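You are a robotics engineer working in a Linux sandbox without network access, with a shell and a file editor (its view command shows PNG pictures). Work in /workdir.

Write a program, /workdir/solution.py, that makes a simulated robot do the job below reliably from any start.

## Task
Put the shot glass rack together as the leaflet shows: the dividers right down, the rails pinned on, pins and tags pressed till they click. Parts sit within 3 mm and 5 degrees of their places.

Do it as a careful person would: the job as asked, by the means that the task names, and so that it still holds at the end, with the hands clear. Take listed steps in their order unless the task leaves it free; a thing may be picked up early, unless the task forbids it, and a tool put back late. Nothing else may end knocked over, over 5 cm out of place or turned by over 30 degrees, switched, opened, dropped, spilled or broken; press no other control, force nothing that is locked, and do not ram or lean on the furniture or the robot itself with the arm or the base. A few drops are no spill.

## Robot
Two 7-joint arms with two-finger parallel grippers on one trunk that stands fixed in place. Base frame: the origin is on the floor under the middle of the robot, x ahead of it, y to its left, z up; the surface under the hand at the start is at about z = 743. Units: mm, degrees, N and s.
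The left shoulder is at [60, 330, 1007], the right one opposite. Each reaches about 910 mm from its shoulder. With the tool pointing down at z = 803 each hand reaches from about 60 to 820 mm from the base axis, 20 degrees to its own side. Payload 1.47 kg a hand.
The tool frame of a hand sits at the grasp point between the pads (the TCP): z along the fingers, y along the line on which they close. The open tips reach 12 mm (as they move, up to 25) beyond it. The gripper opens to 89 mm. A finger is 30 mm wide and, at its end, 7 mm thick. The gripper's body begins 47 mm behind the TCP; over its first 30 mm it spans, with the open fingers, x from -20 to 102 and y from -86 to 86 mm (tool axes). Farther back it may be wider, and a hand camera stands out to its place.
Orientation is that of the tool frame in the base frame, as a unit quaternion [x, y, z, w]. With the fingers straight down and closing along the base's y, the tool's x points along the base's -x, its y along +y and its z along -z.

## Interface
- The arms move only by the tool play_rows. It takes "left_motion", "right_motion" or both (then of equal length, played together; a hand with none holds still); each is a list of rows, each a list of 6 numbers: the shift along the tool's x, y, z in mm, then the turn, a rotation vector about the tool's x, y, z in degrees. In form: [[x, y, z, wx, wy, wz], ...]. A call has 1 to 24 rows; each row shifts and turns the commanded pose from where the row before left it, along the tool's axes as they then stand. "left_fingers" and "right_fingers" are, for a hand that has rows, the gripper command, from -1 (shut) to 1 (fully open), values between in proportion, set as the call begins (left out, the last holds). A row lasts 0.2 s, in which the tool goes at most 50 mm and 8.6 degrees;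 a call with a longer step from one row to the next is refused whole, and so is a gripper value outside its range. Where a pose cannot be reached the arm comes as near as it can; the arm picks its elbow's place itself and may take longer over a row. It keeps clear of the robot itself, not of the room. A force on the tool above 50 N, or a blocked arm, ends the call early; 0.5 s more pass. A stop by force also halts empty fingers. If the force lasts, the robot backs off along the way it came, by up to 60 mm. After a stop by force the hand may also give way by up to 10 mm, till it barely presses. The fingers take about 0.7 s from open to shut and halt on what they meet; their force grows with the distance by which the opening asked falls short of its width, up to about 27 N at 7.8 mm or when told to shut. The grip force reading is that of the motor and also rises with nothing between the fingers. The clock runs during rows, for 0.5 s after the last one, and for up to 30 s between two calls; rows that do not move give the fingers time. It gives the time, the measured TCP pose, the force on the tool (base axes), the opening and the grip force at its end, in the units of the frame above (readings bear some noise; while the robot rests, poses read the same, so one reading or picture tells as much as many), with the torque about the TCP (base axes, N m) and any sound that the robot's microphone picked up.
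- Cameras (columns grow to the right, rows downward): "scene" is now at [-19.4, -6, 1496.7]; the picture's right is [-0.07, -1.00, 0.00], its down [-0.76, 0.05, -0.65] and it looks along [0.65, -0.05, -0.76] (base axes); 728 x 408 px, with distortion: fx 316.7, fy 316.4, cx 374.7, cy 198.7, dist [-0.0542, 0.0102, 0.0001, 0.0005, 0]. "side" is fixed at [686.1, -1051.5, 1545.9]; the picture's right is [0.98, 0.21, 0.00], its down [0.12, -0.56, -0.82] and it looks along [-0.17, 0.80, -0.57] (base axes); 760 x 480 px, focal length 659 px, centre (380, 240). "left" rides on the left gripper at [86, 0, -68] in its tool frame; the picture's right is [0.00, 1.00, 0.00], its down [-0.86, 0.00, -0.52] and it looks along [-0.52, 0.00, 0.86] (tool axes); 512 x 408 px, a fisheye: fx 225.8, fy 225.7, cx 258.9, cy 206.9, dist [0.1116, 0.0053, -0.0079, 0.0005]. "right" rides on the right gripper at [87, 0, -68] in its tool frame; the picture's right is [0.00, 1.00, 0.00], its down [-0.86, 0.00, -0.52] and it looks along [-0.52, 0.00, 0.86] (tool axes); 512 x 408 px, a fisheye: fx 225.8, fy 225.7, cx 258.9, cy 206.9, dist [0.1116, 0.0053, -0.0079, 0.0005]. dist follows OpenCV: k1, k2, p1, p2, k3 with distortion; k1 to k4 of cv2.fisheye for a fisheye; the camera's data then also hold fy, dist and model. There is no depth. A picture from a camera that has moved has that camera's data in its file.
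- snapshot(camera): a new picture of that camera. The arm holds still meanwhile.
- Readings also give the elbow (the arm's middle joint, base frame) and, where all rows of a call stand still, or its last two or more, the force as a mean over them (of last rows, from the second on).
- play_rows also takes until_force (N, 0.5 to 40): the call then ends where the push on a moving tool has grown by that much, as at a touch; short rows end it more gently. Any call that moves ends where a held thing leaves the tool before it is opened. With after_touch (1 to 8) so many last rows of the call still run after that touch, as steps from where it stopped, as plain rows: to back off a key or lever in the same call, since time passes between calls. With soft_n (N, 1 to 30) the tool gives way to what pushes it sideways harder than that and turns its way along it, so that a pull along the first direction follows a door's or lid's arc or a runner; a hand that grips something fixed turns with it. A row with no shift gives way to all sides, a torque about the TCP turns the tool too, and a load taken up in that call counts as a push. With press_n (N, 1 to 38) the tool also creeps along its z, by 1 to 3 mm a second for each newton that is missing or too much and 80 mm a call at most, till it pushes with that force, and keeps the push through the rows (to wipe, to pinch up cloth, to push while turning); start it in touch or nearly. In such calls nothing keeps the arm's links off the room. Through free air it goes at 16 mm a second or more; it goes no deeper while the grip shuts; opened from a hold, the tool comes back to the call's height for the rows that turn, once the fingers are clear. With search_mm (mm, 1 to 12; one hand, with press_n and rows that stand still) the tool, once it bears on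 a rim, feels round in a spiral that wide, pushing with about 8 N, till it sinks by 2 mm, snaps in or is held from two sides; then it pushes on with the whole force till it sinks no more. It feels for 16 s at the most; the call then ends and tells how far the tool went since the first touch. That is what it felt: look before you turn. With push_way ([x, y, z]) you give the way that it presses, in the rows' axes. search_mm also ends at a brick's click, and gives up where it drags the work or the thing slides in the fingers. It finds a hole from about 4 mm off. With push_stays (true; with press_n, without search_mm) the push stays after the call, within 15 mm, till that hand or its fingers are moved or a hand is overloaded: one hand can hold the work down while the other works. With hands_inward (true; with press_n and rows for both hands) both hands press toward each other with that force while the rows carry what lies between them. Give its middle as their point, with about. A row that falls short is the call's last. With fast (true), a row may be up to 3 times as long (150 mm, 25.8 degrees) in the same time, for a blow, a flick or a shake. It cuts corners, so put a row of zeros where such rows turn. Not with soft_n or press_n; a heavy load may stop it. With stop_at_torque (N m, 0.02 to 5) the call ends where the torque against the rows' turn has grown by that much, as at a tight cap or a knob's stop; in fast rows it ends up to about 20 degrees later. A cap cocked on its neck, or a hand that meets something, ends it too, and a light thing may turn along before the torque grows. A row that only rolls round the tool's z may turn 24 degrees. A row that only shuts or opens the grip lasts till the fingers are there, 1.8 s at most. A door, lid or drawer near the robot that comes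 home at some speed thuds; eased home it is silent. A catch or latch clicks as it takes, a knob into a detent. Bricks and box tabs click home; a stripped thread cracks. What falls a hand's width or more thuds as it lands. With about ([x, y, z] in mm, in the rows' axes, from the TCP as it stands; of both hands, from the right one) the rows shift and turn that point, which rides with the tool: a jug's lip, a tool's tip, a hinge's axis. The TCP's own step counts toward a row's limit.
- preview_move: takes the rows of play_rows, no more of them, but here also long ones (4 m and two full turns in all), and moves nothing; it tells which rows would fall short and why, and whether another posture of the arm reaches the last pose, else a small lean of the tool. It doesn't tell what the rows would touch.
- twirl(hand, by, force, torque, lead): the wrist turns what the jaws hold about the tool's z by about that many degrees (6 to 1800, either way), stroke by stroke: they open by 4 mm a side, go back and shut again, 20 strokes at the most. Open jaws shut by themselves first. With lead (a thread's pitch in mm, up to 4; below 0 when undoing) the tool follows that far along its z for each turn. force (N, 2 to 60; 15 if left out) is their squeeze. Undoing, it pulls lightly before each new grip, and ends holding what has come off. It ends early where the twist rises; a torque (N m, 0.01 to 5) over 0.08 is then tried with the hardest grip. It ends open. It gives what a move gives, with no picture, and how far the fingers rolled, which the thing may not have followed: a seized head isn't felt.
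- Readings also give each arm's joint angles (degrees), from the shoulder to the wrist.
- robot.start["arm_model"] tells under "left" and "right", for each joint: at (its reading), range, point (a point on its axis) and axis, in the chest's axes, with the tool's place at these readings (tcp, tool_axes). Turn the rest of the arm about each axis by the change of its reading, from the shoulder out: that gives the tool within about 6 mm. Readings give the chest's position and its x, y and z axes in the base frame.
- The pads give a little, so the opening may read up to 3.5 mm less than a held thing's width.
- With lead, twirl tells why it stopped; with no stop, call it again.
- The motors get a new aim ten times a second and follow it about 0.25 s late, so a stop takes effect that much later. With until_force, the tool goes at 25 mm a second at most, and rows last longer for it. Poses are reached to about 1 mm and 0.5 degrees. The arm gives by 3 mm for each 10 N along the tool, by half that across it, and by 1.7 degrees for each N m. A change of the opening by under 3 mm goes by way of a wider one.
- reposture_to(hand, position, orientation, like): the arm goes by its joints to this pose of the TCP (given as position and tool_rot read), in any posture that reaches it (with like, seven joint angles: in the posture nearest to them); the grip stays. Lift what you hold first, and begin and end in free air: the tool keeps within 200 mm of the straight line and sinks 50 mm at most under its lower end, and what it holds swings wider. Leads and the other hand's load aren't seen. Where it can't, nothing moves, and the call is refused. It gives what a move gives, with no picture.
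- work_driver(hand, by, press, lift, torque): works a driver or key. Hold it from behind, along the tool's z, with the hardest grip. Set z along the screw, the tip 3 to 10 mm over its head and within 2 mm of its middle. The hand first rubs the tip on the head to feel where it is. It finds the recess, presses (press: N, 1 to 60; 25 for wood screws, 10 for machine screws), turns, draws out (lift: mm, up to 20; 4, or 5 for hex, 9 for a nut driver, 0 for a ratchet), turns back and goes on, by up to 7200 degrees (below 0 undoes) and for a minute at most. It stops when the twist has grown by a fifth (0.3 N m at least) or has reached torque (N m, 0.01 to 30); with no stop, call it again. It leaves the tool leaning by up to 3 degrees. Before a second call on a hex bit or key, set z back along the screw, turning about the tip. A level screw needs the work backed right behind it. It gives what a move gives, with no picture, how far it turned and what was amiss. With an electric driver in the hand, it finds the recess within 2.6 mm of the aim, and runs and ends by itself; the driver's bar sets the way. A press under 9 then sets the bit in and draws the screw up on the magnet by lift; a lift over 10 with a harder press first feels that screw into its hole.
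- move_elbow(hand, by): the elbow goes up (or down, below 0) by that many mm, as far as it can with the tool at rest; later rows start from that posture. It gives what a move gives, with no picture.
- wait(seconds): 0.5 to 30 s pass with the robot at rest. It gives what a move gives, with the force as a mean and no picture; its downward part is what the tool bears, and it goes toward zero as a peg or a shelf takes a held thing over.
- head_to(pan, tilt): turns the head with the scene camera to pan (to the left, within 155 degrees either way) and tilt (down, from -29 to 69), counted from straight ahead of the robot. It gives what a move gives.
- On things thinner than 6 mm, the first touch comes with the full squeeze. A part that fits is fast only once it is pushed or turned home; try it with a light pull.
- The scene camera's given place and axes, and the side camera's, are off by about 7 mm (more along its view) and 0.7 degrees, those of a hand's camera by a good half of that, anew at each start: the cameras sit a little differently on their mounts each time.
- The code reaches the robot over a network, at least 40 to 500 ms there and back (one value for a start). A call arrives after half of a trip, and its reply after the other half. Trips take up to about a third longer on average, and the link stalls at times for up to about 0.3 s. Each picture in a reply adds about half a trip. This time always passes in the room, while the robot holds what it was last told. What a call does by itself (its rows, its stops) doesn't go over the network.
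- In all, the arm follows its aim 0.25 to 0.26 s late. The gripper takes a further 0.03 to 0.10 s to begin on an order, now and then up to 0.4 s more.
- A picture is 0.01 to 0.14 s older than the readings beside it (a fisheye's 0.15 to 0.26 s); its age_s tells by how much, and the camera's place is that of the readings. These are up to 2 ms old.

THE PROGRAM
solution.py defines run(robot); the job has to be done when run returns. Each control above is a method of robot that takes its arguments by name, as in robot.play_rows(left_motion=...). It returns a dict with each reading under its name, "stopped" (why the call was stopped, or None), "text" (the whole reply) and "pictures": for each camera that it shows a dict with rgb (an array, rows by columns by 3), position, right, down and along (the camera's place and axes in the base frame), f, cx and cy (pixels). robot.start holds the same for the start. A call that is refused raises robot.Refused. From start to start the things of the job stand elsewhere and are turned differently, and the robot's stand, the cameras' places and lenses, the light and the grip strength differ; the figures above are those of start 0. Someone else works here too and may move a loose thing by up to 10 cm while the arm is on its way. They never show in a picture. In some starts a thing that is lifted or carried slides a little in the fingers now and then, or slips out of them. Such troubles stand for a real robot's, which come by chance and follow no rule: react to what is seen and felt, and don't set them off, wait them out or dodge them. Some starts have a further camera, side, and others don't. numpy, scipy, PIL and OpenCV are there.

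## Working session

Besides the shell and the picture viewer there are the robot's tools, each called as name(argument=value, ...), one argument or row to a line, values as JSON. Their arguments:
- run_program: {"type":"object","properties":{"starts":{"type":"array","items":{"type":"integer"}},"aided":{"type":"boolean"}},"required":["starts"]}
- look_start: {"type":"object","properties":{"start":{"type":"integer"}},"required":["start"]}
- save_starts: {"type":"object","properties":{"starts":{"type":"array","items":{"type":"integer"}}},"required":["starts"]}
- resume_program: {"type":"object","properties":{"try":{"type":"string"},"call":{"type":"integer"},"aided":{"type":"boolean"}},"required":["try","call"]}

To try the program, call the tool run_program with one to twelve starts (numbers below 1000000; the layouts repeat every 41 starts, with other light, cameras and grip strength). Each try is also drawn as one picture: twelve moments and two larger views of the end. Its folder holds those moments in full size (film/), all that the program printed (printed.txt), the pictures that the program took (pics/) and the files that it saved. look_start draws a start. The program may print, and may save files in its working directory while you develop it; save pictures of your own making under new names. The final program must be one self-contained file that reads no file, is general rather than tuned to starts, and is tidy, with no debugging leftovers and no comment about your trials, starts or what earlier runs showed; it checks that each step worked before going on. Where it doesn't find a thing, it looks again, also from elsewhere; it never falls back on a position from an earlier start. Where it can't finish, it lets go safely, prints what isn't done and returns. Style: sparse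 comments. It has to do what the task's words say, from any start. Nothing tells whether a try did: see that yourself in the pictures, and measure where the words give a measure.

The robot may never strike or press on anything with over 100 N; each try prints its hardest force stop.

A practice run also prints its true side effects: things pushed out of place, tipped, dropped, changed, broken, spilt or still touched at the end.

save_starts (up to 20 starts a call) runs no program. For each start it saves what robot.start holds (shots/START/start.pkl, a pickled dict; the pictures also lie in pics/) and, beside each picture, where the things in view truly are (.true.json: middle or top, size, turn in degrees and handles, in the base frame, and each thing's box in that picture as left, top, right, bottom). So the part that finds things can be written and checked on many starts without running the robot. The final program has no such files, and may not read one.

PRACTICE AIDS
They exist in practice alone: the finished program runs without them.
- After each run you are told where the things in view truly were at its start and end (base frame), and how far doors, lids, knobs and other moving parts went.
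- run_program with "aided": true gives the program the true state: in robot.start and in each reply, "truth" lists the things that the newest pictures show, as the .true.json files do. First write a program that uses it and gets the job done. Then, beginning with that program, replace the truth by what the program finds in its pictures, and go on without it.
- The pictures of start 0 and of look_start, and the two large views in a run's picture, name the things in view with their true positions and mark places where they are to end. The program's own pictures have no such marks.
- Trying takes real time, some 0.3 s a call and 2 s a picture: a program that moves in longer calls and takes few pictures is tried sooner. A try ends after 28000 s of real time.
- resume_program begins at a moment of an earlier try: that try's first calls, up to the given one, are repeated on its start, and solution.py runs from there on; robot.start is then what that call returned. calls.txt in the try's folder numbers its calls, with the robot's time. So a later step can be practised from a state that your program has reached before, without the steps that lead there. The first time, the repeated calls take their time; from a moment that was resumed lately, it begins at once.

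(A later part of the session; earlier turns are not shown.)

run_program(
  starts=[33,50,51,3,23,36,38,39,40,52,53,54],
  aided=true,
)

```text
start 33: the program ran to its end; ended at 3242 s after 745 calls; force stops 0; side effects: none; picture: runs/017_start33/film.png
truly, at the start (base frame, mm): shot glass rack middle [677.0, -77.0, 773.0], turned 90.0 degrees; long divider middle [669.0, 95.0, 770.0], turned 0.0 degrees; long divider middle [669.0, 131.0, 770.0], turned 0.0 degrees; short divider middle [669.0, 167.0, 770.0], turned 0.0 degrees; short divider middle [669.0, 203.0, 770.0], turned 0.0 degrees; short divider middle [669.0, 239.0, 770.0], turned 0.0 degrees; top rail middle [661.0, -258.0, 749.0], turned 2.0 degrees; top rail middle [669.0, -307.0, 749.0], turned 0.0 degrees; push pin middle [415.0, -329.0, 749.0], turned 82.0 degrees; push pin middle [603.0, -476.0, 752.0], turned -64.0 degrees; push pin middle [647.0, -391.0, 752.0], turned 84.0 degrees; push pin middle [703.0, -408.0, 752.0], turned -86.0 degrees; rack tag middle [774.0, -355.0, 759.0], turned -90.0 degrees; rack tag middle [742.0, -445.0, 752.0], turned 22.0 degrees; drip dish middle [469.0, 515.0, 751.0], turned -90.0 degrees; barrel seal middle [479.0, 600.0, 753.0], turned -90.0 degrees
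truly, at the end (base frame, mm): shot glass rack middle [410.0, 1.0, 770.0], turned 90.0 degrees; long divider middle [595.0, 77.0, 755.0], turned -42.0 degrees; long divider middle [440.0, 1.0, 772.0], turned -90.0 degrees; short divider middle [669.0, 167.0, 770.0], turned 0.0 degrees; short divider middle [669.0, 203.0, 770.0], turned 0.0 degrees; short divider middle [669.0, 239.0, 770.0], turned 0.0 degrees; top rail middle [661.0, -258.0, 749.0], turned 2.0 degrees; top rail middle [669.0, -307.0, 749.0], turned 0.0 degrees; push pin middle [415.0, -329.0, 749.0], turned 82.0 degrees; push pin middle [603.0, -476.0, 752.0], turned -64.0 degrees; push pin middle [647.0, -391.0, 752.0], turned 84.0 degrees; push pin middle [703.0, -408.0, 752.0], turned -86.0 degrees; rack tag middle [774.0, -355.0, 759.0], turned -90.0 degrees; rack tag middle [742.0, -445.0, 752.0], turned 22.0 degrees; drip dish middle [469.0, 515.0, 751.0], turned -90.0 degrees; barrel seal middle [479.0, 600.0, 753.0], turned -90.0 degrees
Trying again: the long divider slipped from the left hand.
Trying again: the long divider cannot be grasped where it was seen.
Trying again: the long divider cannot be grasped where it was seen.
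Trying again: the long divider cannot be grasped where it was seen.
Trying again: the long divider cannot be grasped where it was seen.
Trying again: the long divider cannot be grasped where it was seen.
Trying again: the long divider cannot be grasped where it was seen.
Trying again: the long divider cannot be grasped where it was seen.
Trying again: the long divider cannot be grasped where it was seen.
Trying again: the long divider cannot be grasped where it was seen.
Trying again: the long divider cannot be grasped where it was seen.
Trying again: the long divider cannot be grasped where it was seen.
Trying again: the long divider cannot be grasped where it was seen.
Not finished: a step keeps failing. Not done: 1 x long divider, 3 x short divider, 2 x rail, 4 x pin, 2 x tag.
END calls 745 pics 228 clock 3242 real 5778 cpu 2699

start 50: the program ran to its end; ended at 1716 s after 897 calls; force stops 0; side effects: none; picture: runs/017_start50/film.png
truly, at the start (base frame, mm): shot glass rack middle [652.0, 32.0, 773.0], turned 98.0 degrees; long divider middle [619.0, 195.0, 770.0], turned 0.0 degrees; long divider middle [619.0, 231.0, 770.0], turned 0.0 degrees; short divider middle [619.0, 267.0, 770.0], turned 0.0 degrees; short divider middle [619.0, 303.0, 770.0], turned 0.0 degrees; short divider middle [619.0, 339.0, 770.0], turned 0.0 degrees; top rail middle [624.0, -154.0, 749.0], turned -1.0 degrees; top rail middle [613.0, -231.0, 749.0], turned -4.0 degrees; push pin middle [508.0, -284.0, 763.0], turned -134.0 degrees; push pin middle [571.0, -347.0, 747.0], turned 179.0 degrees; push pin middle [661.0, -303.0, 752.0], turned 42.0 degrees; push pin middle [681.0, -361.0, 749.0], turned 167.0 degrees; rack tag middle [862.0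, -289.0, 752.0], turned 127.0 degrees; rack tag middle [864.0, -234.0, 752.0], turned -152.0 degrees; wash jet middle [574.0, -450.0, 750.0], turned -90.0 degrees; wash jet middle [626.0, -450.0, 750.0], turned -90.0 degrees
truly, at the end (base frame, mm): shot glass rack middle [362.0, 2.0, 770.0], turned 90.0 degrees; long divider middle [391.0, 1.0, 772.0], turned -90.0 degrees; long divider middle [331.0, 1.0, 772.0], turned -90.0 degrees; short divider middle [362.0, 62.0, 772.0], turned 0.0 degrees; short divider middle [361.0, 1.0, 772.0], turned 0.0 degrees; short divider middle [361.0, -59.0, 772.0], turned 0.0 degrees; top rail middle [446.0, 1.0, 806.0], turned -90.0 degrees; top rail middle [277.0, 2.0, 806.0], turned 90.0 degrees; push pin middle [446.0, -113.0, 806.0], turned -76.0 degrees; push pin middle [277.0, -113.0, 806.0], turned -11.0 degrees; push pin middle [277.0, 116.0, 806.0], turned 11.0 degrees; push pin middle [446.0, 116.0, 806.0], turned 58.0 degrees; rack tag middle [361.0, -120.0, 799.0], turned 90.0 degrees; rack tag middle [362.0, 124.0, 799.0], turned 91.0 degrees; wide wash arm middle [504.0, -535.0, 756.0], turned -90.0 degrees; wash jet middle [574.0, -450.0, 750.0], turned -90.0 degrees
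Trying again: the long divider slipped from the left hand.
Trying again: the long divider slipped from the left hand.
Trying again: the rail slipped from the right hand.
Trying again: the rail slipped from the right hand.
Trying again: the pin slipped from the left hand.
Trying again: the tag slipped from the right hand.
Trying again: the tag slipped from the right hand.
The rack is together.
END calls 897 pics 156 clock 1716 real 2564 cpu 262

start 51: the program ran to its end; ended at 1483 s after 739 calls; force stops 0; side effects: none; picture: runs/017_start51/film.png
truly, at the start (base frame, mm): shot glass rack middle [598.0, 1.0, 773.0], turned -88.0 degrees; long divider middle [609.0, 186.0, 770.0], turned 9.0 degrees; long divider middle [619.0, 231.0, 770.0], turned 0.0 degrees; short divider middle [619.0, 267.0, 770.0], turned 0.0 degrees; short divider middle [619.0, 303.0, 770.0], turned 0.0 degrees; short divider middle [619.0, 339.0, 770.0], turned 0.0 degrees; top rail middle [610.0, -157.0, 749.0], turned -1.0 degrees; top rail middle [609.0, -215.0, 749.0], turned 1.0 degrees; push pin middle [435.0, -312.0, 747.0], turned -14.0 degrees; push pin middle [597.0, -349.0, 747.0], turned 98.0 degrees; push pin middle [579.0, -298.0, 752.0], turned 85.0 degrees; push pin middle [712.0, -342.0, 748.0], turned -162.0 degrees; rack tag middle [724.0, -255.0, 759.0], turned -90.0 degrees; rack tag middle [779.0, -238.0, 755.0], turned -51.0 degrees; wash jet middle [574.0, -450.0, 750.0], turned -90.0 degrees
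truly, at the end (base frame, mm): shot glass rack middle [356.0, -4.0, 770.0], turned -91.0 degrees; long divider middle [386.0, -4.0, 772.0], turned -91.0 degrees; long divider middle [326.0, -3.0, 772.0], turned -91.0 degrees; short divider middle [357.0, 56.0, 772.0], turned -1.0 degrees; short divider middle [356.0, -64.0, 772.0], turned -1.0 degrees; short divider middle [356.0, -4.0, 772.0], turned -1.0 degrees; top rail middle [440.0, -5.0, 806.0], turned 89.0 degrees; top rail middle [272.0, -3.0, 806.0], turned 90.0 degrees; push pin middle [440.0, -119.0, 806.0], turned -83.0 degrees; push pin middle [271.0, -117.0, 806.0], turned 21.0 degrees; push pin middle [273.0, 112.0, 806.0], turned 9.0 degrees; push pin middle [442.0, 110.0, 806.0], turned -168.0 degrees; rack tag middle [355.0, -126.0, 799.0], turned -91.0 degrees; rack tag middle [358.0, 118.0, 799.0], turned 89.0 degrees; wide wash arm middle [504.0, -535.0, 756.0], turned -90.0 degrees; wash jet middle [574.0, -450.0, 750.0], turned -90.0 degrees
Trying again: the long divider did not go in.
Trying again: the long divider slipped from the left hand.
Trying again: the short divider slipped from the left hand.
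Trying again: the rail slipped from the right hand.
Trying again: the pin slipped from the right hand.
The rack is together.
END calls 739 pics 130 clock 1483 real 2176 cpu 154

start 3: the program ran to its end; ended at 1386 s after 756 calls; force stops 0; side effects: none; picture: runs/017_start3/film.png
truly, at the start (base frame, mm): shot glass rack middle [583.0, -3.0, 773.0], turned 165.0 degrees; long divider middle [611.0, 141.0, 744.0], turned -9.0 degrees; long divider middle [619.0, 231.0, 770.0], turned 0.0 degrees; short divider middle [619.0, 267.0, 770.0], turned 0.0 degrees; short divider middle [619.0, 303.0, 770.0], turned 0.0 degrees; short divider middle [619.0, 339.0, 770.0], turned 0.0 degrees; top rail middle [617.0, -162.0, 749.0], turned -3.0 degrees; top rail middle [627.0, -221.0, 749.0], turned 4.0 degrees; push pin middle [482.0, -294.0, 752.0], turned -4.0 degrees; push pin middle [559.0, -265.0, 763.0], turned -90.0 degrees; push pin middle [568.0, -372.0, 752.0], turned -57.0 degrees; push pin middle [687.0, -368.0, 749.0], turned 164.0 degrees; rack tag middle [693.0, -275.0, 755.0], turned -26.0 degrees; rack tag middle [801.0, -313.0, 752.0], turned -99.0 degrees; wash jet middle [574.0, -450.0, 750.0], turned -90.0 degrees; wash jet middle [626.0, -450.0, 750.0], turned -90.0 degrees
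truly, at the end (base frame, mm): shot glass rack middle [363.0, -1.0, 770.0], turned 91.0 degrees; long divider middle [333.0, -1.0, 772.0], turned -89.0 degrees; long divider middle [393.0, 0.0, 772.0], turned -89.0 degrees; short divider middle [362.0, 59.0, 772.0], turned 1.0 degrees; short divider middle [363.0, -1.0, 772.0], turned 1.0 degrees; short divider middle [364.0, -60.0, 772.0], turned 1.0 degrees; top rail middle [448.0, 0.0, 806.0], turned 91.0 degrees; top rail middle [279.0, -2.0, 806.0], turned 91.0 degrees; push pin middle [278.0, 113.0, 806.0], turned 170.0 degrees; push pin middle [449.0, -114.0, 806.0], turned 170.0 degrees; push pin middle [280.0, -116.0, 806.0], turned -142.0 degrees; push pin middle [447.0, 115.0, 806.0], turned 124.0 degrees; rack tag middle [362.0, 121.0, 799.0], turned 90.0 degrees; rack tag middle [365.0, -123.0, 799.0], turned -89.0 degrees; wide wash arm middle [504.0, -535.0, 756.0], turned -90.0 degrees; wash jet middle [574.0, -450.0, 750.0], turned -90.0 degrees
Trying again: the long divider slipped from the right hand.
Trying again: the short divider slipped from the left hand.
Trying again: the pin slipped from the right hand.
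Trying again: the right hand does not get to its place.
Trying again: the right hand finds no way to where it is needed.
Trying again: the tag slipped from the right hand.
The rack is together.
END calls 756 pics 136 clock 1386 real 2104 cpu 160

start 23: the program ran to its end; ended at 1577 s after 812 calls; force stops 0; side effects: none; picture: runs/017_start23/film.png
truly, at the start (base frame, mm): shot glass rack middle [589.0, 139.0, 773.0], turned 19.0 degrees; long divider middle [619.0, 295.0, 770.0], turned 0.0 degrees; long divider middle [619.0, 331.0, 770.0], turned 0.0 degrees; short divider middle [619.0, 367.0, 770.0], turned 0.0 degrees; short divider middle [619.0, 403.0, 770.0], turned 0.0 degrees; short divider middle [619.0, 439.0, 770.0], turned 0.0 degrees; top rail middle [624.0, -37.0, 749.0], turned -8.0 degrees; top rail middle [606.0, -89.0, 749.0], turned 0.0 degrees; push pin middle [434.0, -142.0, 747.0], turned -96.0 degrees; push pin middle [536.0, -249.0, 749.0], turned 166.0 degrees; push pin middle [612.0, -247.0, 747.0], turned -169.0 degrees; push pin middle [664.0, -205.0, 752.0], turned 95.0 degrees; rack tag middle [733.0, -215.0, 755.0], turned 137.0 degrees; rack tag middle [768.0, -251.0, 752.0], turned -67.0 degrees; wash jet middle [574.0, -350.0, 750.0], turned -90.0 degrees; wash jet middle [626.0, -350.0, 750.0], turned -90.0 degrees
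truly, at the end (base frame, mm): shot glass rack middle [364.0, 46.0, 770.0], turned 90.0 degrees; long divider middle [394.0, 47.0, 772.0], turned -90.0 degrees; long divider middle [334.0, 47.0, 772.0], turned -90.0 degrees; short divider middle [364.0, 47.0, 772.0], turned 0.0 degrees; short divider middle [363.0, -13.0, 772.0], turned 0.0 degrees; short divider middle [365.0, 106.0, 772.0], turned 0.0 degrees; top rail middle [280.0, 47.0, 806.0], turned 90.0 degrees; top rail middle [448.0, 46.0, 806.0], turned 90.0 degrees; push pin middle [280.0, 161.0, 806.0], turned 6.0 degrees; push pin middle [279.0, -68.0, 806.0], turned 165.0 degrees; push pin middle [448.0, -69.0, 806.0], turned 1.0 degrees; push pin middle [449.0, 161.0, 806.0], turned 11.0 degrees; rack tag middle [365.0, 168.0, 799.0], turned -91.0 degrees; rack tag middle [363.0, -76.0, 799.0], turned -90.0 degrees; wide wash arm middle [504.0, -435.0, 756.0], turned -90.0 degrees; wash jet middle [574.0, -405.0, 750.0], turned -90.0 degrees
Trying again: the long divider slipped from the left hand.
Trying again: the rail slipped from the right hand.
Trying again: the rail slipped from the right hand.
Trying again: the pin slipped from the right hand.
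Trying again: the pin slipped from the right hand.
Trying again: the pin slipped from the right hand.
Trying again: the pin slipped from the right hand.
Trying again: the tag slipped from the right hand.
The rack is together.
END calls 812 pics 151 clock 1577 real 2522 cpu 319

start 36: the program ran to its end; ended at 1779 s after 762 calls; force stops 0; side effects: none; picture: runs/017_start36/film.png
truly, at the start (base frame, mm): shot glass rack middle [651.0, 51.0, 773.0], turned 1.0 degrees; long divider middle [667.0, 217.0, 770.0], turned -7.0 degrees; long divider middle [669.0, 281.0, 770.0], turned 0.0 degrees; short divider middle [669.0, 317.0, 770.0], turned 0.0 degrees; short divider middle [669.0, 353.0, 770.0], turned 0.0 degrees; short divider middle [669.0, 389.0, 770.0], turned 0.0 degrees; top rail middle [668.0, -101.0, 749.0], turned 4.0 degrees; top rail middle [669.0, -157.0, 749.0], turned 0.0 degrees; push pin middle [531.0, -311.0, 749.0], turned 173.0 degrees; push pin middle [617.0, -303.0, 749.0], turned -150.0 degrees; push pin middle [659.0, -215.0, 763.0], turned -90.0 degrees; push pin middle [698.0, -196.0, 763.0], turned 114.0 degrees; rack tag middle [753.0, -196.0, 755.0], turned 98.0 degrees; rack tag middle [776.0, -327.0, 755.0], turned -118.0 degrees; drip dish middle [469.0, 665.0, 751.0], turned -90.0 degrees; barrel seal middle [479.0, 750.0, 753.0], turned -90.0 degrees
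truly, at the end (base frame, mm): shot glass rack middle [410.0, -1.0, 770.0], turned 91.0 degrees; long divider middle [440.0, -1.0, 772.0], turned -89.0 degrees; long divider middle [380.0, -2.0, 772.0], turned -89.0 degrees; short divider middle [411.0, -61.0, 772.0], turned 1.0 degrees; short divider middle [410.0, -1.0, 772.0], turned 1.0 degrees; short divider middle [410.0, 59.0, 772.0], turned 1.0 degrees; top rail middle [495.0, 0.0, 806.0], turned 91.0 degrees; top rail middle [326.0, -3.0, 806.0], turned 91.0 degrees; push pin middle [328.0, -117.0, 806.0], turned 169.0 degrees; push pin middle [493.0, 115.0, 806.0], turned -180.0 degrees; push pin middle [497.0, -114.0, 805.0], turned 11.0 degrees; push pin middle [324.0, 112.0, 806.0], turned 118.0 degrees; rack tag middle [412.0, -123.0, 799.0], turned 92.0 degrees; rack tag middle [408.0, 121.0, 799.0], turned 91.0 degrees; wide wash arm middle [554.0, -485.0, 756.0], turned -90.0 degrees; wash jet middle [624.0, -455.0, 750.0], turned -90.0 degrees
Trying again: the pin slipped from the right hand.
Trying again: the pin slipped from the right hand.
Trying again: the pin slipped from the right hand.
Trying again: the tag slipped from the right hand.
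The rack is together.
END calls 762 pics 146 clock 1779 real 2737 cpu 409

start 38: the program ran to its end; ended at 1584 s after 766 calls; force stops 0; side effects: none; picture: runs/017_start38/film.png
truly, at the start (base frame, mm): shot glass rack middle [588.0, -3.0, 773.0], turned -92.0 degrees; long divider middle [619.0, 145.0, 770.0], turned 0.0 degrees; long divider middle [627.0, 181.0, 770.0], turned 0.0 degrees; short divider middle [619.0, 217.0, 770.0], turned 0.0 degrees; short divider middle [619.0, 253.0, 770.0], turned 0.0 degrees; short divider middle [619.0, 289.0, 770.0], turned 0.0 degrees; top rail middle [611.0, -200.0, 749.0], turned -6.0 degrees; top rail middle [617.0, -277.0, 749.0], turned 2.0 degrees; push pin middle [503.0, -401.0, 749.0], turned 113.0 degrees; push pin middle [549.0, -390.0, 747.0], turned -39.0 degrees; push pin middle [585.0, -357.0, 752.0], turned 16.0 degrees; push pin middle [648.0, -387.0, 749.0], turned 9.0 degrees; rack tag middle [773.0, -305.0, 755.0], turned -97.0 degrees; rack tag middle [721.0, -411.0, 755.0], turned -22.0 degrees; wash jet middle [574.0, -500.0, 750.0], turned -90.0 degrees; wash jet middle [626.0, -500.0, 750.0], turned -90.0 degrees
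truly, at the end (base frame, mm): shot glass rack middle [361.0, 0.0, 770.0], turned -90.0 degrees; long divider middle [391.0, 1.0, 772.0], turned -90.0 degrees; long divider middle [331.0, 0.0, 772.0], turned -90.0 degrees; short divider middle [361.0, 60.0, 772.0], turned 0.0 degrees; short divider middle [362.0, -60.0, 772.0], turned 0.0 degrees; short divider middle [361.0, 0.0, 772.0], turned 0.0 degrees; top rail middle [446.0, 1.0, 806.0], turned 90.0 degrees; top rail middle [277.0, -1.0, 806.0], turned 90.0 degrees; push pin middle [445.0, 115.0, 806.0], turned 48.0 degrees; push pin middle [278.0, -115.0, 806.0], turned -53.0 degrees; push pin middle [276.0, 114.0, 806.0], turned -172.0 degrees; push pin middle [447.0, -114.0, 806.0], turned 10.0 degrees; rack tag middle [361.0, 122.0, 799.0], turned -89.0 degrees; rack tag middle [362.0, -122.0, 799.0], turned -89.0 degrees; drip dish middle [419.0, 565.0, 751.0], turned -90.0 degrees; wide wash arm middle [504.0, -585.0, 756.0], turned -90.0 degrees
Trying again: the long divider slipped from the left hand.
Trying again: the long divider slipped from the left hand.
Trying again: the rail slipped from the right hand.
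Trying again: the pin slipped from the right hand.
Trying again: the pin slipped from the right hand.
Trying again: the pin slipped from the right hand.
The rack is together.
END calls 766 pics 138 clock 1584 real 2240 cpu 175

start 39: the program ran to its end; ended at 1711 s after 890 calls; force stops 0; side effects: none; picture: runs/017_start39/film.png
truly, at the start (base frame, mm): shot glass rack middle [621.0, 3.0, 773.0], turned 9.0 degrees; long divider middle [604.0, 162.0, 770.0], turned 7.0 degrees; long divider middle [619.0, 231.0, 770.0], turned 0.0 degrees; short divider middle [619.0, 267.0, 770.0], turned 0.0 degrees; short divider middle [619.0, 303.0, 770.0], turned 0.0 degrees; short divider middle [619.0, 339.0, 770.0], turned 0.0 degrees; top rail middle [607.0, -149.0, 749.0], turned 4.0 degrees; top rail middle [608.0, -196.0, 749.0], turned 0.0 degrees; push pin middle [332.0, -224.0, 749.0], turned -131.0 degrees; push pin middle [549.0, -317.0, 752.0], turned 29.0 degrees; push pin middle [567.0, -368.0, 752.0], turned -72.0 degrees; push pin middle [637.0, -364.0, 749.0], turned 171.0 degrees; rack tag middle [696.0, -256.0, 758.0], turned 95.0 degrees; rack tag middle [631.0, -307.0, 755.0], turned 76.0 degrees; wash jet middle [574.0, -450.0, 750.0], turned -90.0 degrees; wash jet middle [626.0, -450.0, 750.0], turned -90.0 degrees
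truly, at the end (base frame, mm): shot glass rack middle [360.0, -6.0, 770.0], turned 91.0 degrees; long divider middle [390.0, -6.0, 772.0], turned -89.0 degrees; long divider middle [330.0, -7.0, 772.0], turned -89.0 degrees; short divider middle [359.0, 53.0, 772.0], turned 1.0 degrees; short divider middle [360.0, -7.0, 772.0], turned 1.0 degrees; short divider middle [361.0, -66.0, 772.0], turned 1.0 degrees; top rail middle [275.0, -8.0, 806.0], turned 91.0 degrees; top rail middle [444.0, -5.0, 806.0], turned 91.0 degrees; push pin middle [446.0, -120.0, 806.0], turned 179.0 degrees; push pin middle [274.0, 107.0, 806.0], turned 7.0 degrees; push pin middle [442.0, 109.0, 806.0], turned 179.0 degrees; push pin middle [277.0, -122.0, 806.0], turned -179.0 degrees; rack tag middle [361.0, -128.0, 799.0], turned 91.0 degrees; rack tag middle [358.0, 116.0, 799.0], turned 91.0 degrees; wide wash arm middle [504.0, -535.0, 756.0], turned -90.0 degrees; wash jet middle [574.0, -450.0, 750.0], turned -90.0 degrees
Trying again: the short divider slipped from the left hand.
Trying again: the rail slipped from the right hand.
Trying again: the tag slipped from the right hand.
Trying again: the grasp missed the tag.
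Not finished: no tag is to be found. Not done: 1 x tag.
END calls 890 pics 195 clock 1711 real 2341 cpu 156

start 40: the program ran to its end; ended at 1313 s after 739 calls; force stops 0; side effects: none; picture: runs/017_start40/film.png
truly, at the start (base frame, mm): shot glass rack middle [588.0, 34.0, 773.0], turned -87.0 degrees; long divider middle [619.0, 195.0, 770.0], turned 0.0 degrees; long divider middle [619.0, 231.0, 770.0], turned 0.0 degrees; short divider middle [619.0, 267.0, 770.0], turned 0.0 degrees; short divider middle [619.0, 303.0, 770.0], turned 0.0 degrees; short divider middle [619.0, 339.0, 770.0], turned 0.0 degrees; top rail middle [624.0, -163.0, 749.0], turned 2.0 degrees; top rail middle [607.0, -205.0, 749.0], turned -1.0 degrees; push pin middle [486.0, -329.0, 752.0], turned 154.0 degrees; push pin middle [558.0, -342.0, 749.0], turned 74.0 degrees; push pin middle [611.0, -302.0, 752.0], turned -17.0 degrees; push pin middle [659.0, -265.0, 763.0], turned -90.0 degrees; rack tag middle [696.0, -246.0, 755.0], turned -6.0 degrees; rack tag middle [772.0, -252.0, 755.0], turned -76.0 degrees; wash jet middle [574.0, -450.0, 750.0], turned -90.0 degrees; wash jet middle [626.0, -450.0, 750.0], turned -90.0 degrees
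truly, at the end (base frame, mm): shot glass rack middle [358.0, -1.0, 770.0], turned -89.0 degrees; long divider middle [389.0, -1.0, 772.0], turned -90.0 degrees; long divider middle [328.0, -1.0, 772.0], turned -90.0 degrees; short divider middle [357.0, 59.0, 772.0], turned 1.0 degrees; short divider middle [359.0, -61.0, 772.0], turned 0.0 degrees; short divider middle [359.0, -1.0, 772.0], turned 0.0 degrees; top rail middle [443.0, -1.0, 806.0], turned 91.0 degrees; top rail middle [274.0, -2.0, 806.0], turned -89.0 degrees; push pin middle [442.0, 114.0, 806.0], turned 178.0 degrees; push pin middle [275.0, -116.0, 806.0], turned -10.0 degrees; push pin middle [273.0, 113.0, 806.0], turned 112.0 degrees; push pin middle [444.0, -115.0, 806.0], turned 0.0 degrees; rack tag middle [357.0, 121.0, 799.0], turned 91.0 degrees; rack tag middle [360.0, -123.0, 799.0], turned -90.0 degrees; wide wash arm middle [504.0, -535.0, 756.0], turned -90.0 degrees; wash jet middle [574.0, -450.0, 750.0], turned -90.0 degrees
Trying again: the long divider slipped from the left hand.
Trying again: the short divider slipped from the left hand.
Trying again: the short divider slipped from the left hand.
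Trying again: the rail slipped from the right hand.
Trying again: the rail slipped from the right hand.
Trying again: the pin slipped from the left hand.
The rack is together.
END calls 739 pics 135 clock 1312 real 1904 cpu 152

start 52: the program ran to its end; ended at 1843 s after 1013 calls; force stops 0; side effects: none; picture: runs/017_start52/film.png
truly, at the start (base frame, mm): shot glass rack middle [601.0, -63.0, 773.0], turned 6.0 degrees; long divider middle [608.0, 62.0, 767.0], turned -3.0 degrees; long divider middle [619.0, 131.0, 770.0], turned 0.0 degrees; short divider middle [619.0, 167.0, 770.0], turned 0.0 degrees; short divider middle [619.0, 203.0, 770.0], turned 0.0 degrees; short divider middle [630.0, 239.0, 770.0], turned 0.0 degrees; top rail middle [615.0, -256.0, 749.0], turned -5.0 degrees; top rail middle [609.0, -304.0, 749.0], turned 0.0 degrees; push pin middle [507.0, -453.0, 747.0], turned 111.0 degrees; push pin middle [550.0, -393.0, 750.0], turned -86.0 degrees; push pin middle [656.0, -410.0, 752.0], turned 75.0 degrees; push pin middle [655.0, -345.0, 763.0], turned 37.0 degrees; rack tag middle [831.0, -422.0, 752.0], turned 31.0 degrees; rack tag middle [707.0, -452.0, 752.0], turned 96.0 degrees; wash jet middle [574.0, -550.0, 750.0], turned -90.0 degrees; wash jet middle [626.0, -550.0, 750.0], turned -90.0 degrees
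truly, at the end (base frame, mm): shot glass rack middle [359.0, -4.0, 770.0], turned 90.0 degrees; long divider middle [389.0, -3.0, 772.0], turned -90.0 degrees; long divider middle [329.0, -4.0, 772.0], turned -90.0 degrees; short divider middle [359.0, 57.0, 772.0], turned 0.0 degrees; short divider middle [359.0, -4.0, 772.0], turned 0.0 degrees; short divider middle [359.0, -64.0, 772.0], turned 0.0 degrees; top rail middle [274.0, -4.0, 806.0], turned 90.0 degrees; top rail middle [443.0, -4.0, 806.0], turned 90.0 degrees; push pin middle [444.0, 111.0, 806.0], turned -34.0 degrees; push pin middle [275.0, -118.0, 806.0], turned -107.0 degrees; push pin middle [275.0, 111.0, 805.0], turned -18.0 degrees; push pin middle [444.0, -118.0, 806.0], turned 152.0 degrees; rack tag middle [359.0, 118.0, 799.0], turned 89.0 degrees; rack tag middle [359.0, -126.0, 799.0], turned 90.0 degrees; drip dish middle [419.0, 515.0, 751.0], turned -90.0 degrees; barrel seal middle [429.0, 600.0, 753.0], turned -90.0 degrees
Trying again: the rail slipped from the right hand.
Trying again: the pin slipped from the right hand.
Trying again: the pin in the left hand is not clear.
Trying again: the pin slipped from the right hand.
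Trying again: the grasp missed the pin.
Trying again: the pin slipped from the right hand.
Trying again: the tag slipped from the right hand.
Trying again: the tag slipped from the right hand.
The rack is together.
END calls 1013 pics 194 clock 1843 real 2825 cpu 309

start 53: the program ran to its end; ended at 1717 s after 865 calls; force stops 0; side effects: none; picture: runs/017_start53/film.png
truly, at the start (base frame, mm): shot glass rack middle [599.0, 155.0, 773.0], turned 177.0 degrees; long divider middle [619.0, 295.0, 770.0], turned 0.0 degrees; long divider middle [619.0, 331.0, 770.0], turned 0.0 degrees; short divider middle [619.0, 367.0, 770.0], turned 0.0 degrees; short divider middle [603.0, 404.0, 770.0], turned 0.0 degrees; short divider middle [619.0, 439.0, 770.0], turned 0.0 degrees; top rail middle [606.0, -65.0, 749.0], turned 0.0 degrees; top rail middle [630.0, -4.0, 749.0], turned 4.0 degrees; push pin middle [589.0, -244.0, 749.0], turned 102.0 degrees; push pin middle [535.0, -184.0, 763.0], turned 49.0 degrees; push pin middle [627.0, -185.0, 763.0], turned 165.0 degrees; push pin middle [680.0, -224.0, 752.0], turned -144.0 degrees; rack tag middle [724.0, -155.0, 759.0], turned -90.0 degrees; rack tag middle [908.0, -168.0, 752.0], turned 156.0 degrees; wash jet middle [574.0, -350.0, 750.0], turned -90.0 degrees; wide wash arm middle [504.0, -435.0, 756.0], turned -90.0 degrees
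truly, at the end (base frame, mm): shot glass rack middle [358.0, 0.0, 770.0], turned 90.0 degrees; long divider middle [388.0, 0.0, 772.0], turned -90.0 degrees; long divider middle [328.0, 0.0, 772.0], turned -90.0 degrees; short divider middle [358.0, 61.0, 772.0], turned 0.0 degrees; short divider middle [359.0, 0.0, 772.0], turned 0.0 degrees; short divider middle [359.0, -60.0, 772.0], turned 0.0 degrees; top rail middle [443.0, 0.0, 806.0], turned 90.0 degrees; top rail middle [274.0, 0.0, 806.0], turned -90.0 degrees; push pin middle [274.0, -114.0, 806.0], turned 1.0 degrees; push pin middle [443.0, -114.0, 806.0], turned 141.0 degrees; push pin middle [443.0, 115.0, 805.0], turned -104.0 degrees; push pin middle [274.0, 115.0, 806.0], turned 11.0 degrees; rack tag middle [359.0, -122.0, 799.0], turned 90.0 degrees; rack tag middle [358.0, 122.0, 799.0], turned 90.0 degrees; wide wash arm middle [504.0, -435.0, 756.0], turned -90.0 degrees; wash jet middle [574.0, -405.0, 750.0], turned -90.0 degrees
Trying again: the long divider slipped from the left hand.
Trying again: the short divider slipped from the left hand.
Trying again: the short divider slipped from the left hand.
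Trying again: the short divider slipped from the left hand.
Trying again: the rail slipped from the right hand.
Trying again: the rail slipped from the left hand.
Trying again: the tag slipped from the right hand.
Trying again: the tag slipped from the left hand.
The rack is together.
END calls 865 pics 153 clock 1716 real 2522 cpu 219

start 54: the program ran to its end; ended at 1616 s after 855 calls; force stops 0; side effects: none; picture: runs/017_start54/film.png
truly, at the start (base frame, mm): shot glass rack middle [696.0, -29.0, 773.0], turned 97.0 degrees; long divider middle [669.0, 145.0, 770.0], turned 0.0 degrees; long divider middle [669.0, 181.0, 770.0], turned 0.0 degrees; short divider middle [669.0, 217.0, 770.0], turned 0.0 degrees; short divider middle [668.0, 253.0, 770.0], turned 0.0 degrees; short divider middle [661.0, 289.0, 770.0], turned 0.0 degrees; top rail middle [681.0, -195.0, 749.0], turned 3.0 degrees; top rail middle [684.0, -245.0, 749.0], turned -1.0 degrees; push pin middle [579.0, -341.0, 752.0], turned 90.0 degrees; push pin middle [637.0, -353.0, 752.0], turned 110.0 degrees; push pin middle [646.0, -395.0, 749.0], turned -63.0 degrees; push pin middle [753.0, -357.0, 750.0], turned -74.0 degrees; rack tag middle [827.0, -298.0, 755.0], turned 56.0 degrees; rack tag middle [878.0, -382.0, 752.0], turned 175.0 degrees; wash jet middle [624.0, -500.0, 750.0], turned -90.0 degrees; wash jet middle [676.0, -500.0, 750.0], turned -90.0 degrees
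truly, at the end (base frame, mm): shot glass rack middle [410.0, -2.0, 770.0], turned 91.0 degrees; long divider middle [440.0, -1.0, 772.0], turned -89.0 degrees; long divider middle [380.0, -2.0, 772.0], turned -89.0 degrees; short divider middle [409.0, 59.0, 772.0], turned 1.0 degrees; short divider middle [410.0, -61.0, 772.0], turned 1.0 degrees; short divider middle [410.0, -2.0, 772.0], turned 1.0 degrees; top rail middle [325.0, -3.0, 806.0], turned 91.0 degrees; top rail middle [495.0, 0.0, 806.0], turned 91.0 degrees; push pin middle [323.0, 111.0, 806.0], turned -2.0 degrees; push pin middle [327.0, -118.0, 806.0], turned -11.0 degrees; push pin middle [496.0, -115.0, 806.0], turned 32.0 degrees; push pin middle [492.0, 114.0, 805.0], turned 176.0 degrees; rack tag middle [412.0, -124.0, 799.0], turned 91.0 degrees; rack tag middle [408.0, 120.0, 799.0], turned 90.0 degrees; drip dish middle [469.0, 565.0, 751.0], turned -90.0 degrees; wide wash arm middle [554.0, -585.0, 756.0], turned -90.0 degrees
Trying again: the long divider slipped from the left hand.
Trying again: the long divider slipped from the left hand.
Trying again: the short divider slipped from the left hand.
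Trying again: the pin slipped from the right hand.
Trying again: the pin slipped from the right hand.
Trying again: the pin slipped from the right hand.
Trying again: the pin did not go in.
Trying again: the pin slipped from the left hand.
The rack is together.
END calls 855 pics 156 clock 1616 real 2381 cpu 197
```

```bash
cd /workdir; ls; ls runs 2>/dev/null | tail -30
```

```text
__pycache__
pics
runs
shots
solution.py
src
start0
tools
view
015_start3
015_start30
015_start31
015_start33
015_start34
015_start46
016_start23
016_start3
016_start33
016_start36
016_start38
016_start39
016_start40
016_start47
016_start48
016_start49
016_start50
016_start51
017_start23
017_start3
017_start33
017_start36
017_start38
017_start39
017_start40
017_start50
017_start51
017_start52
017_start53
017_start54
```

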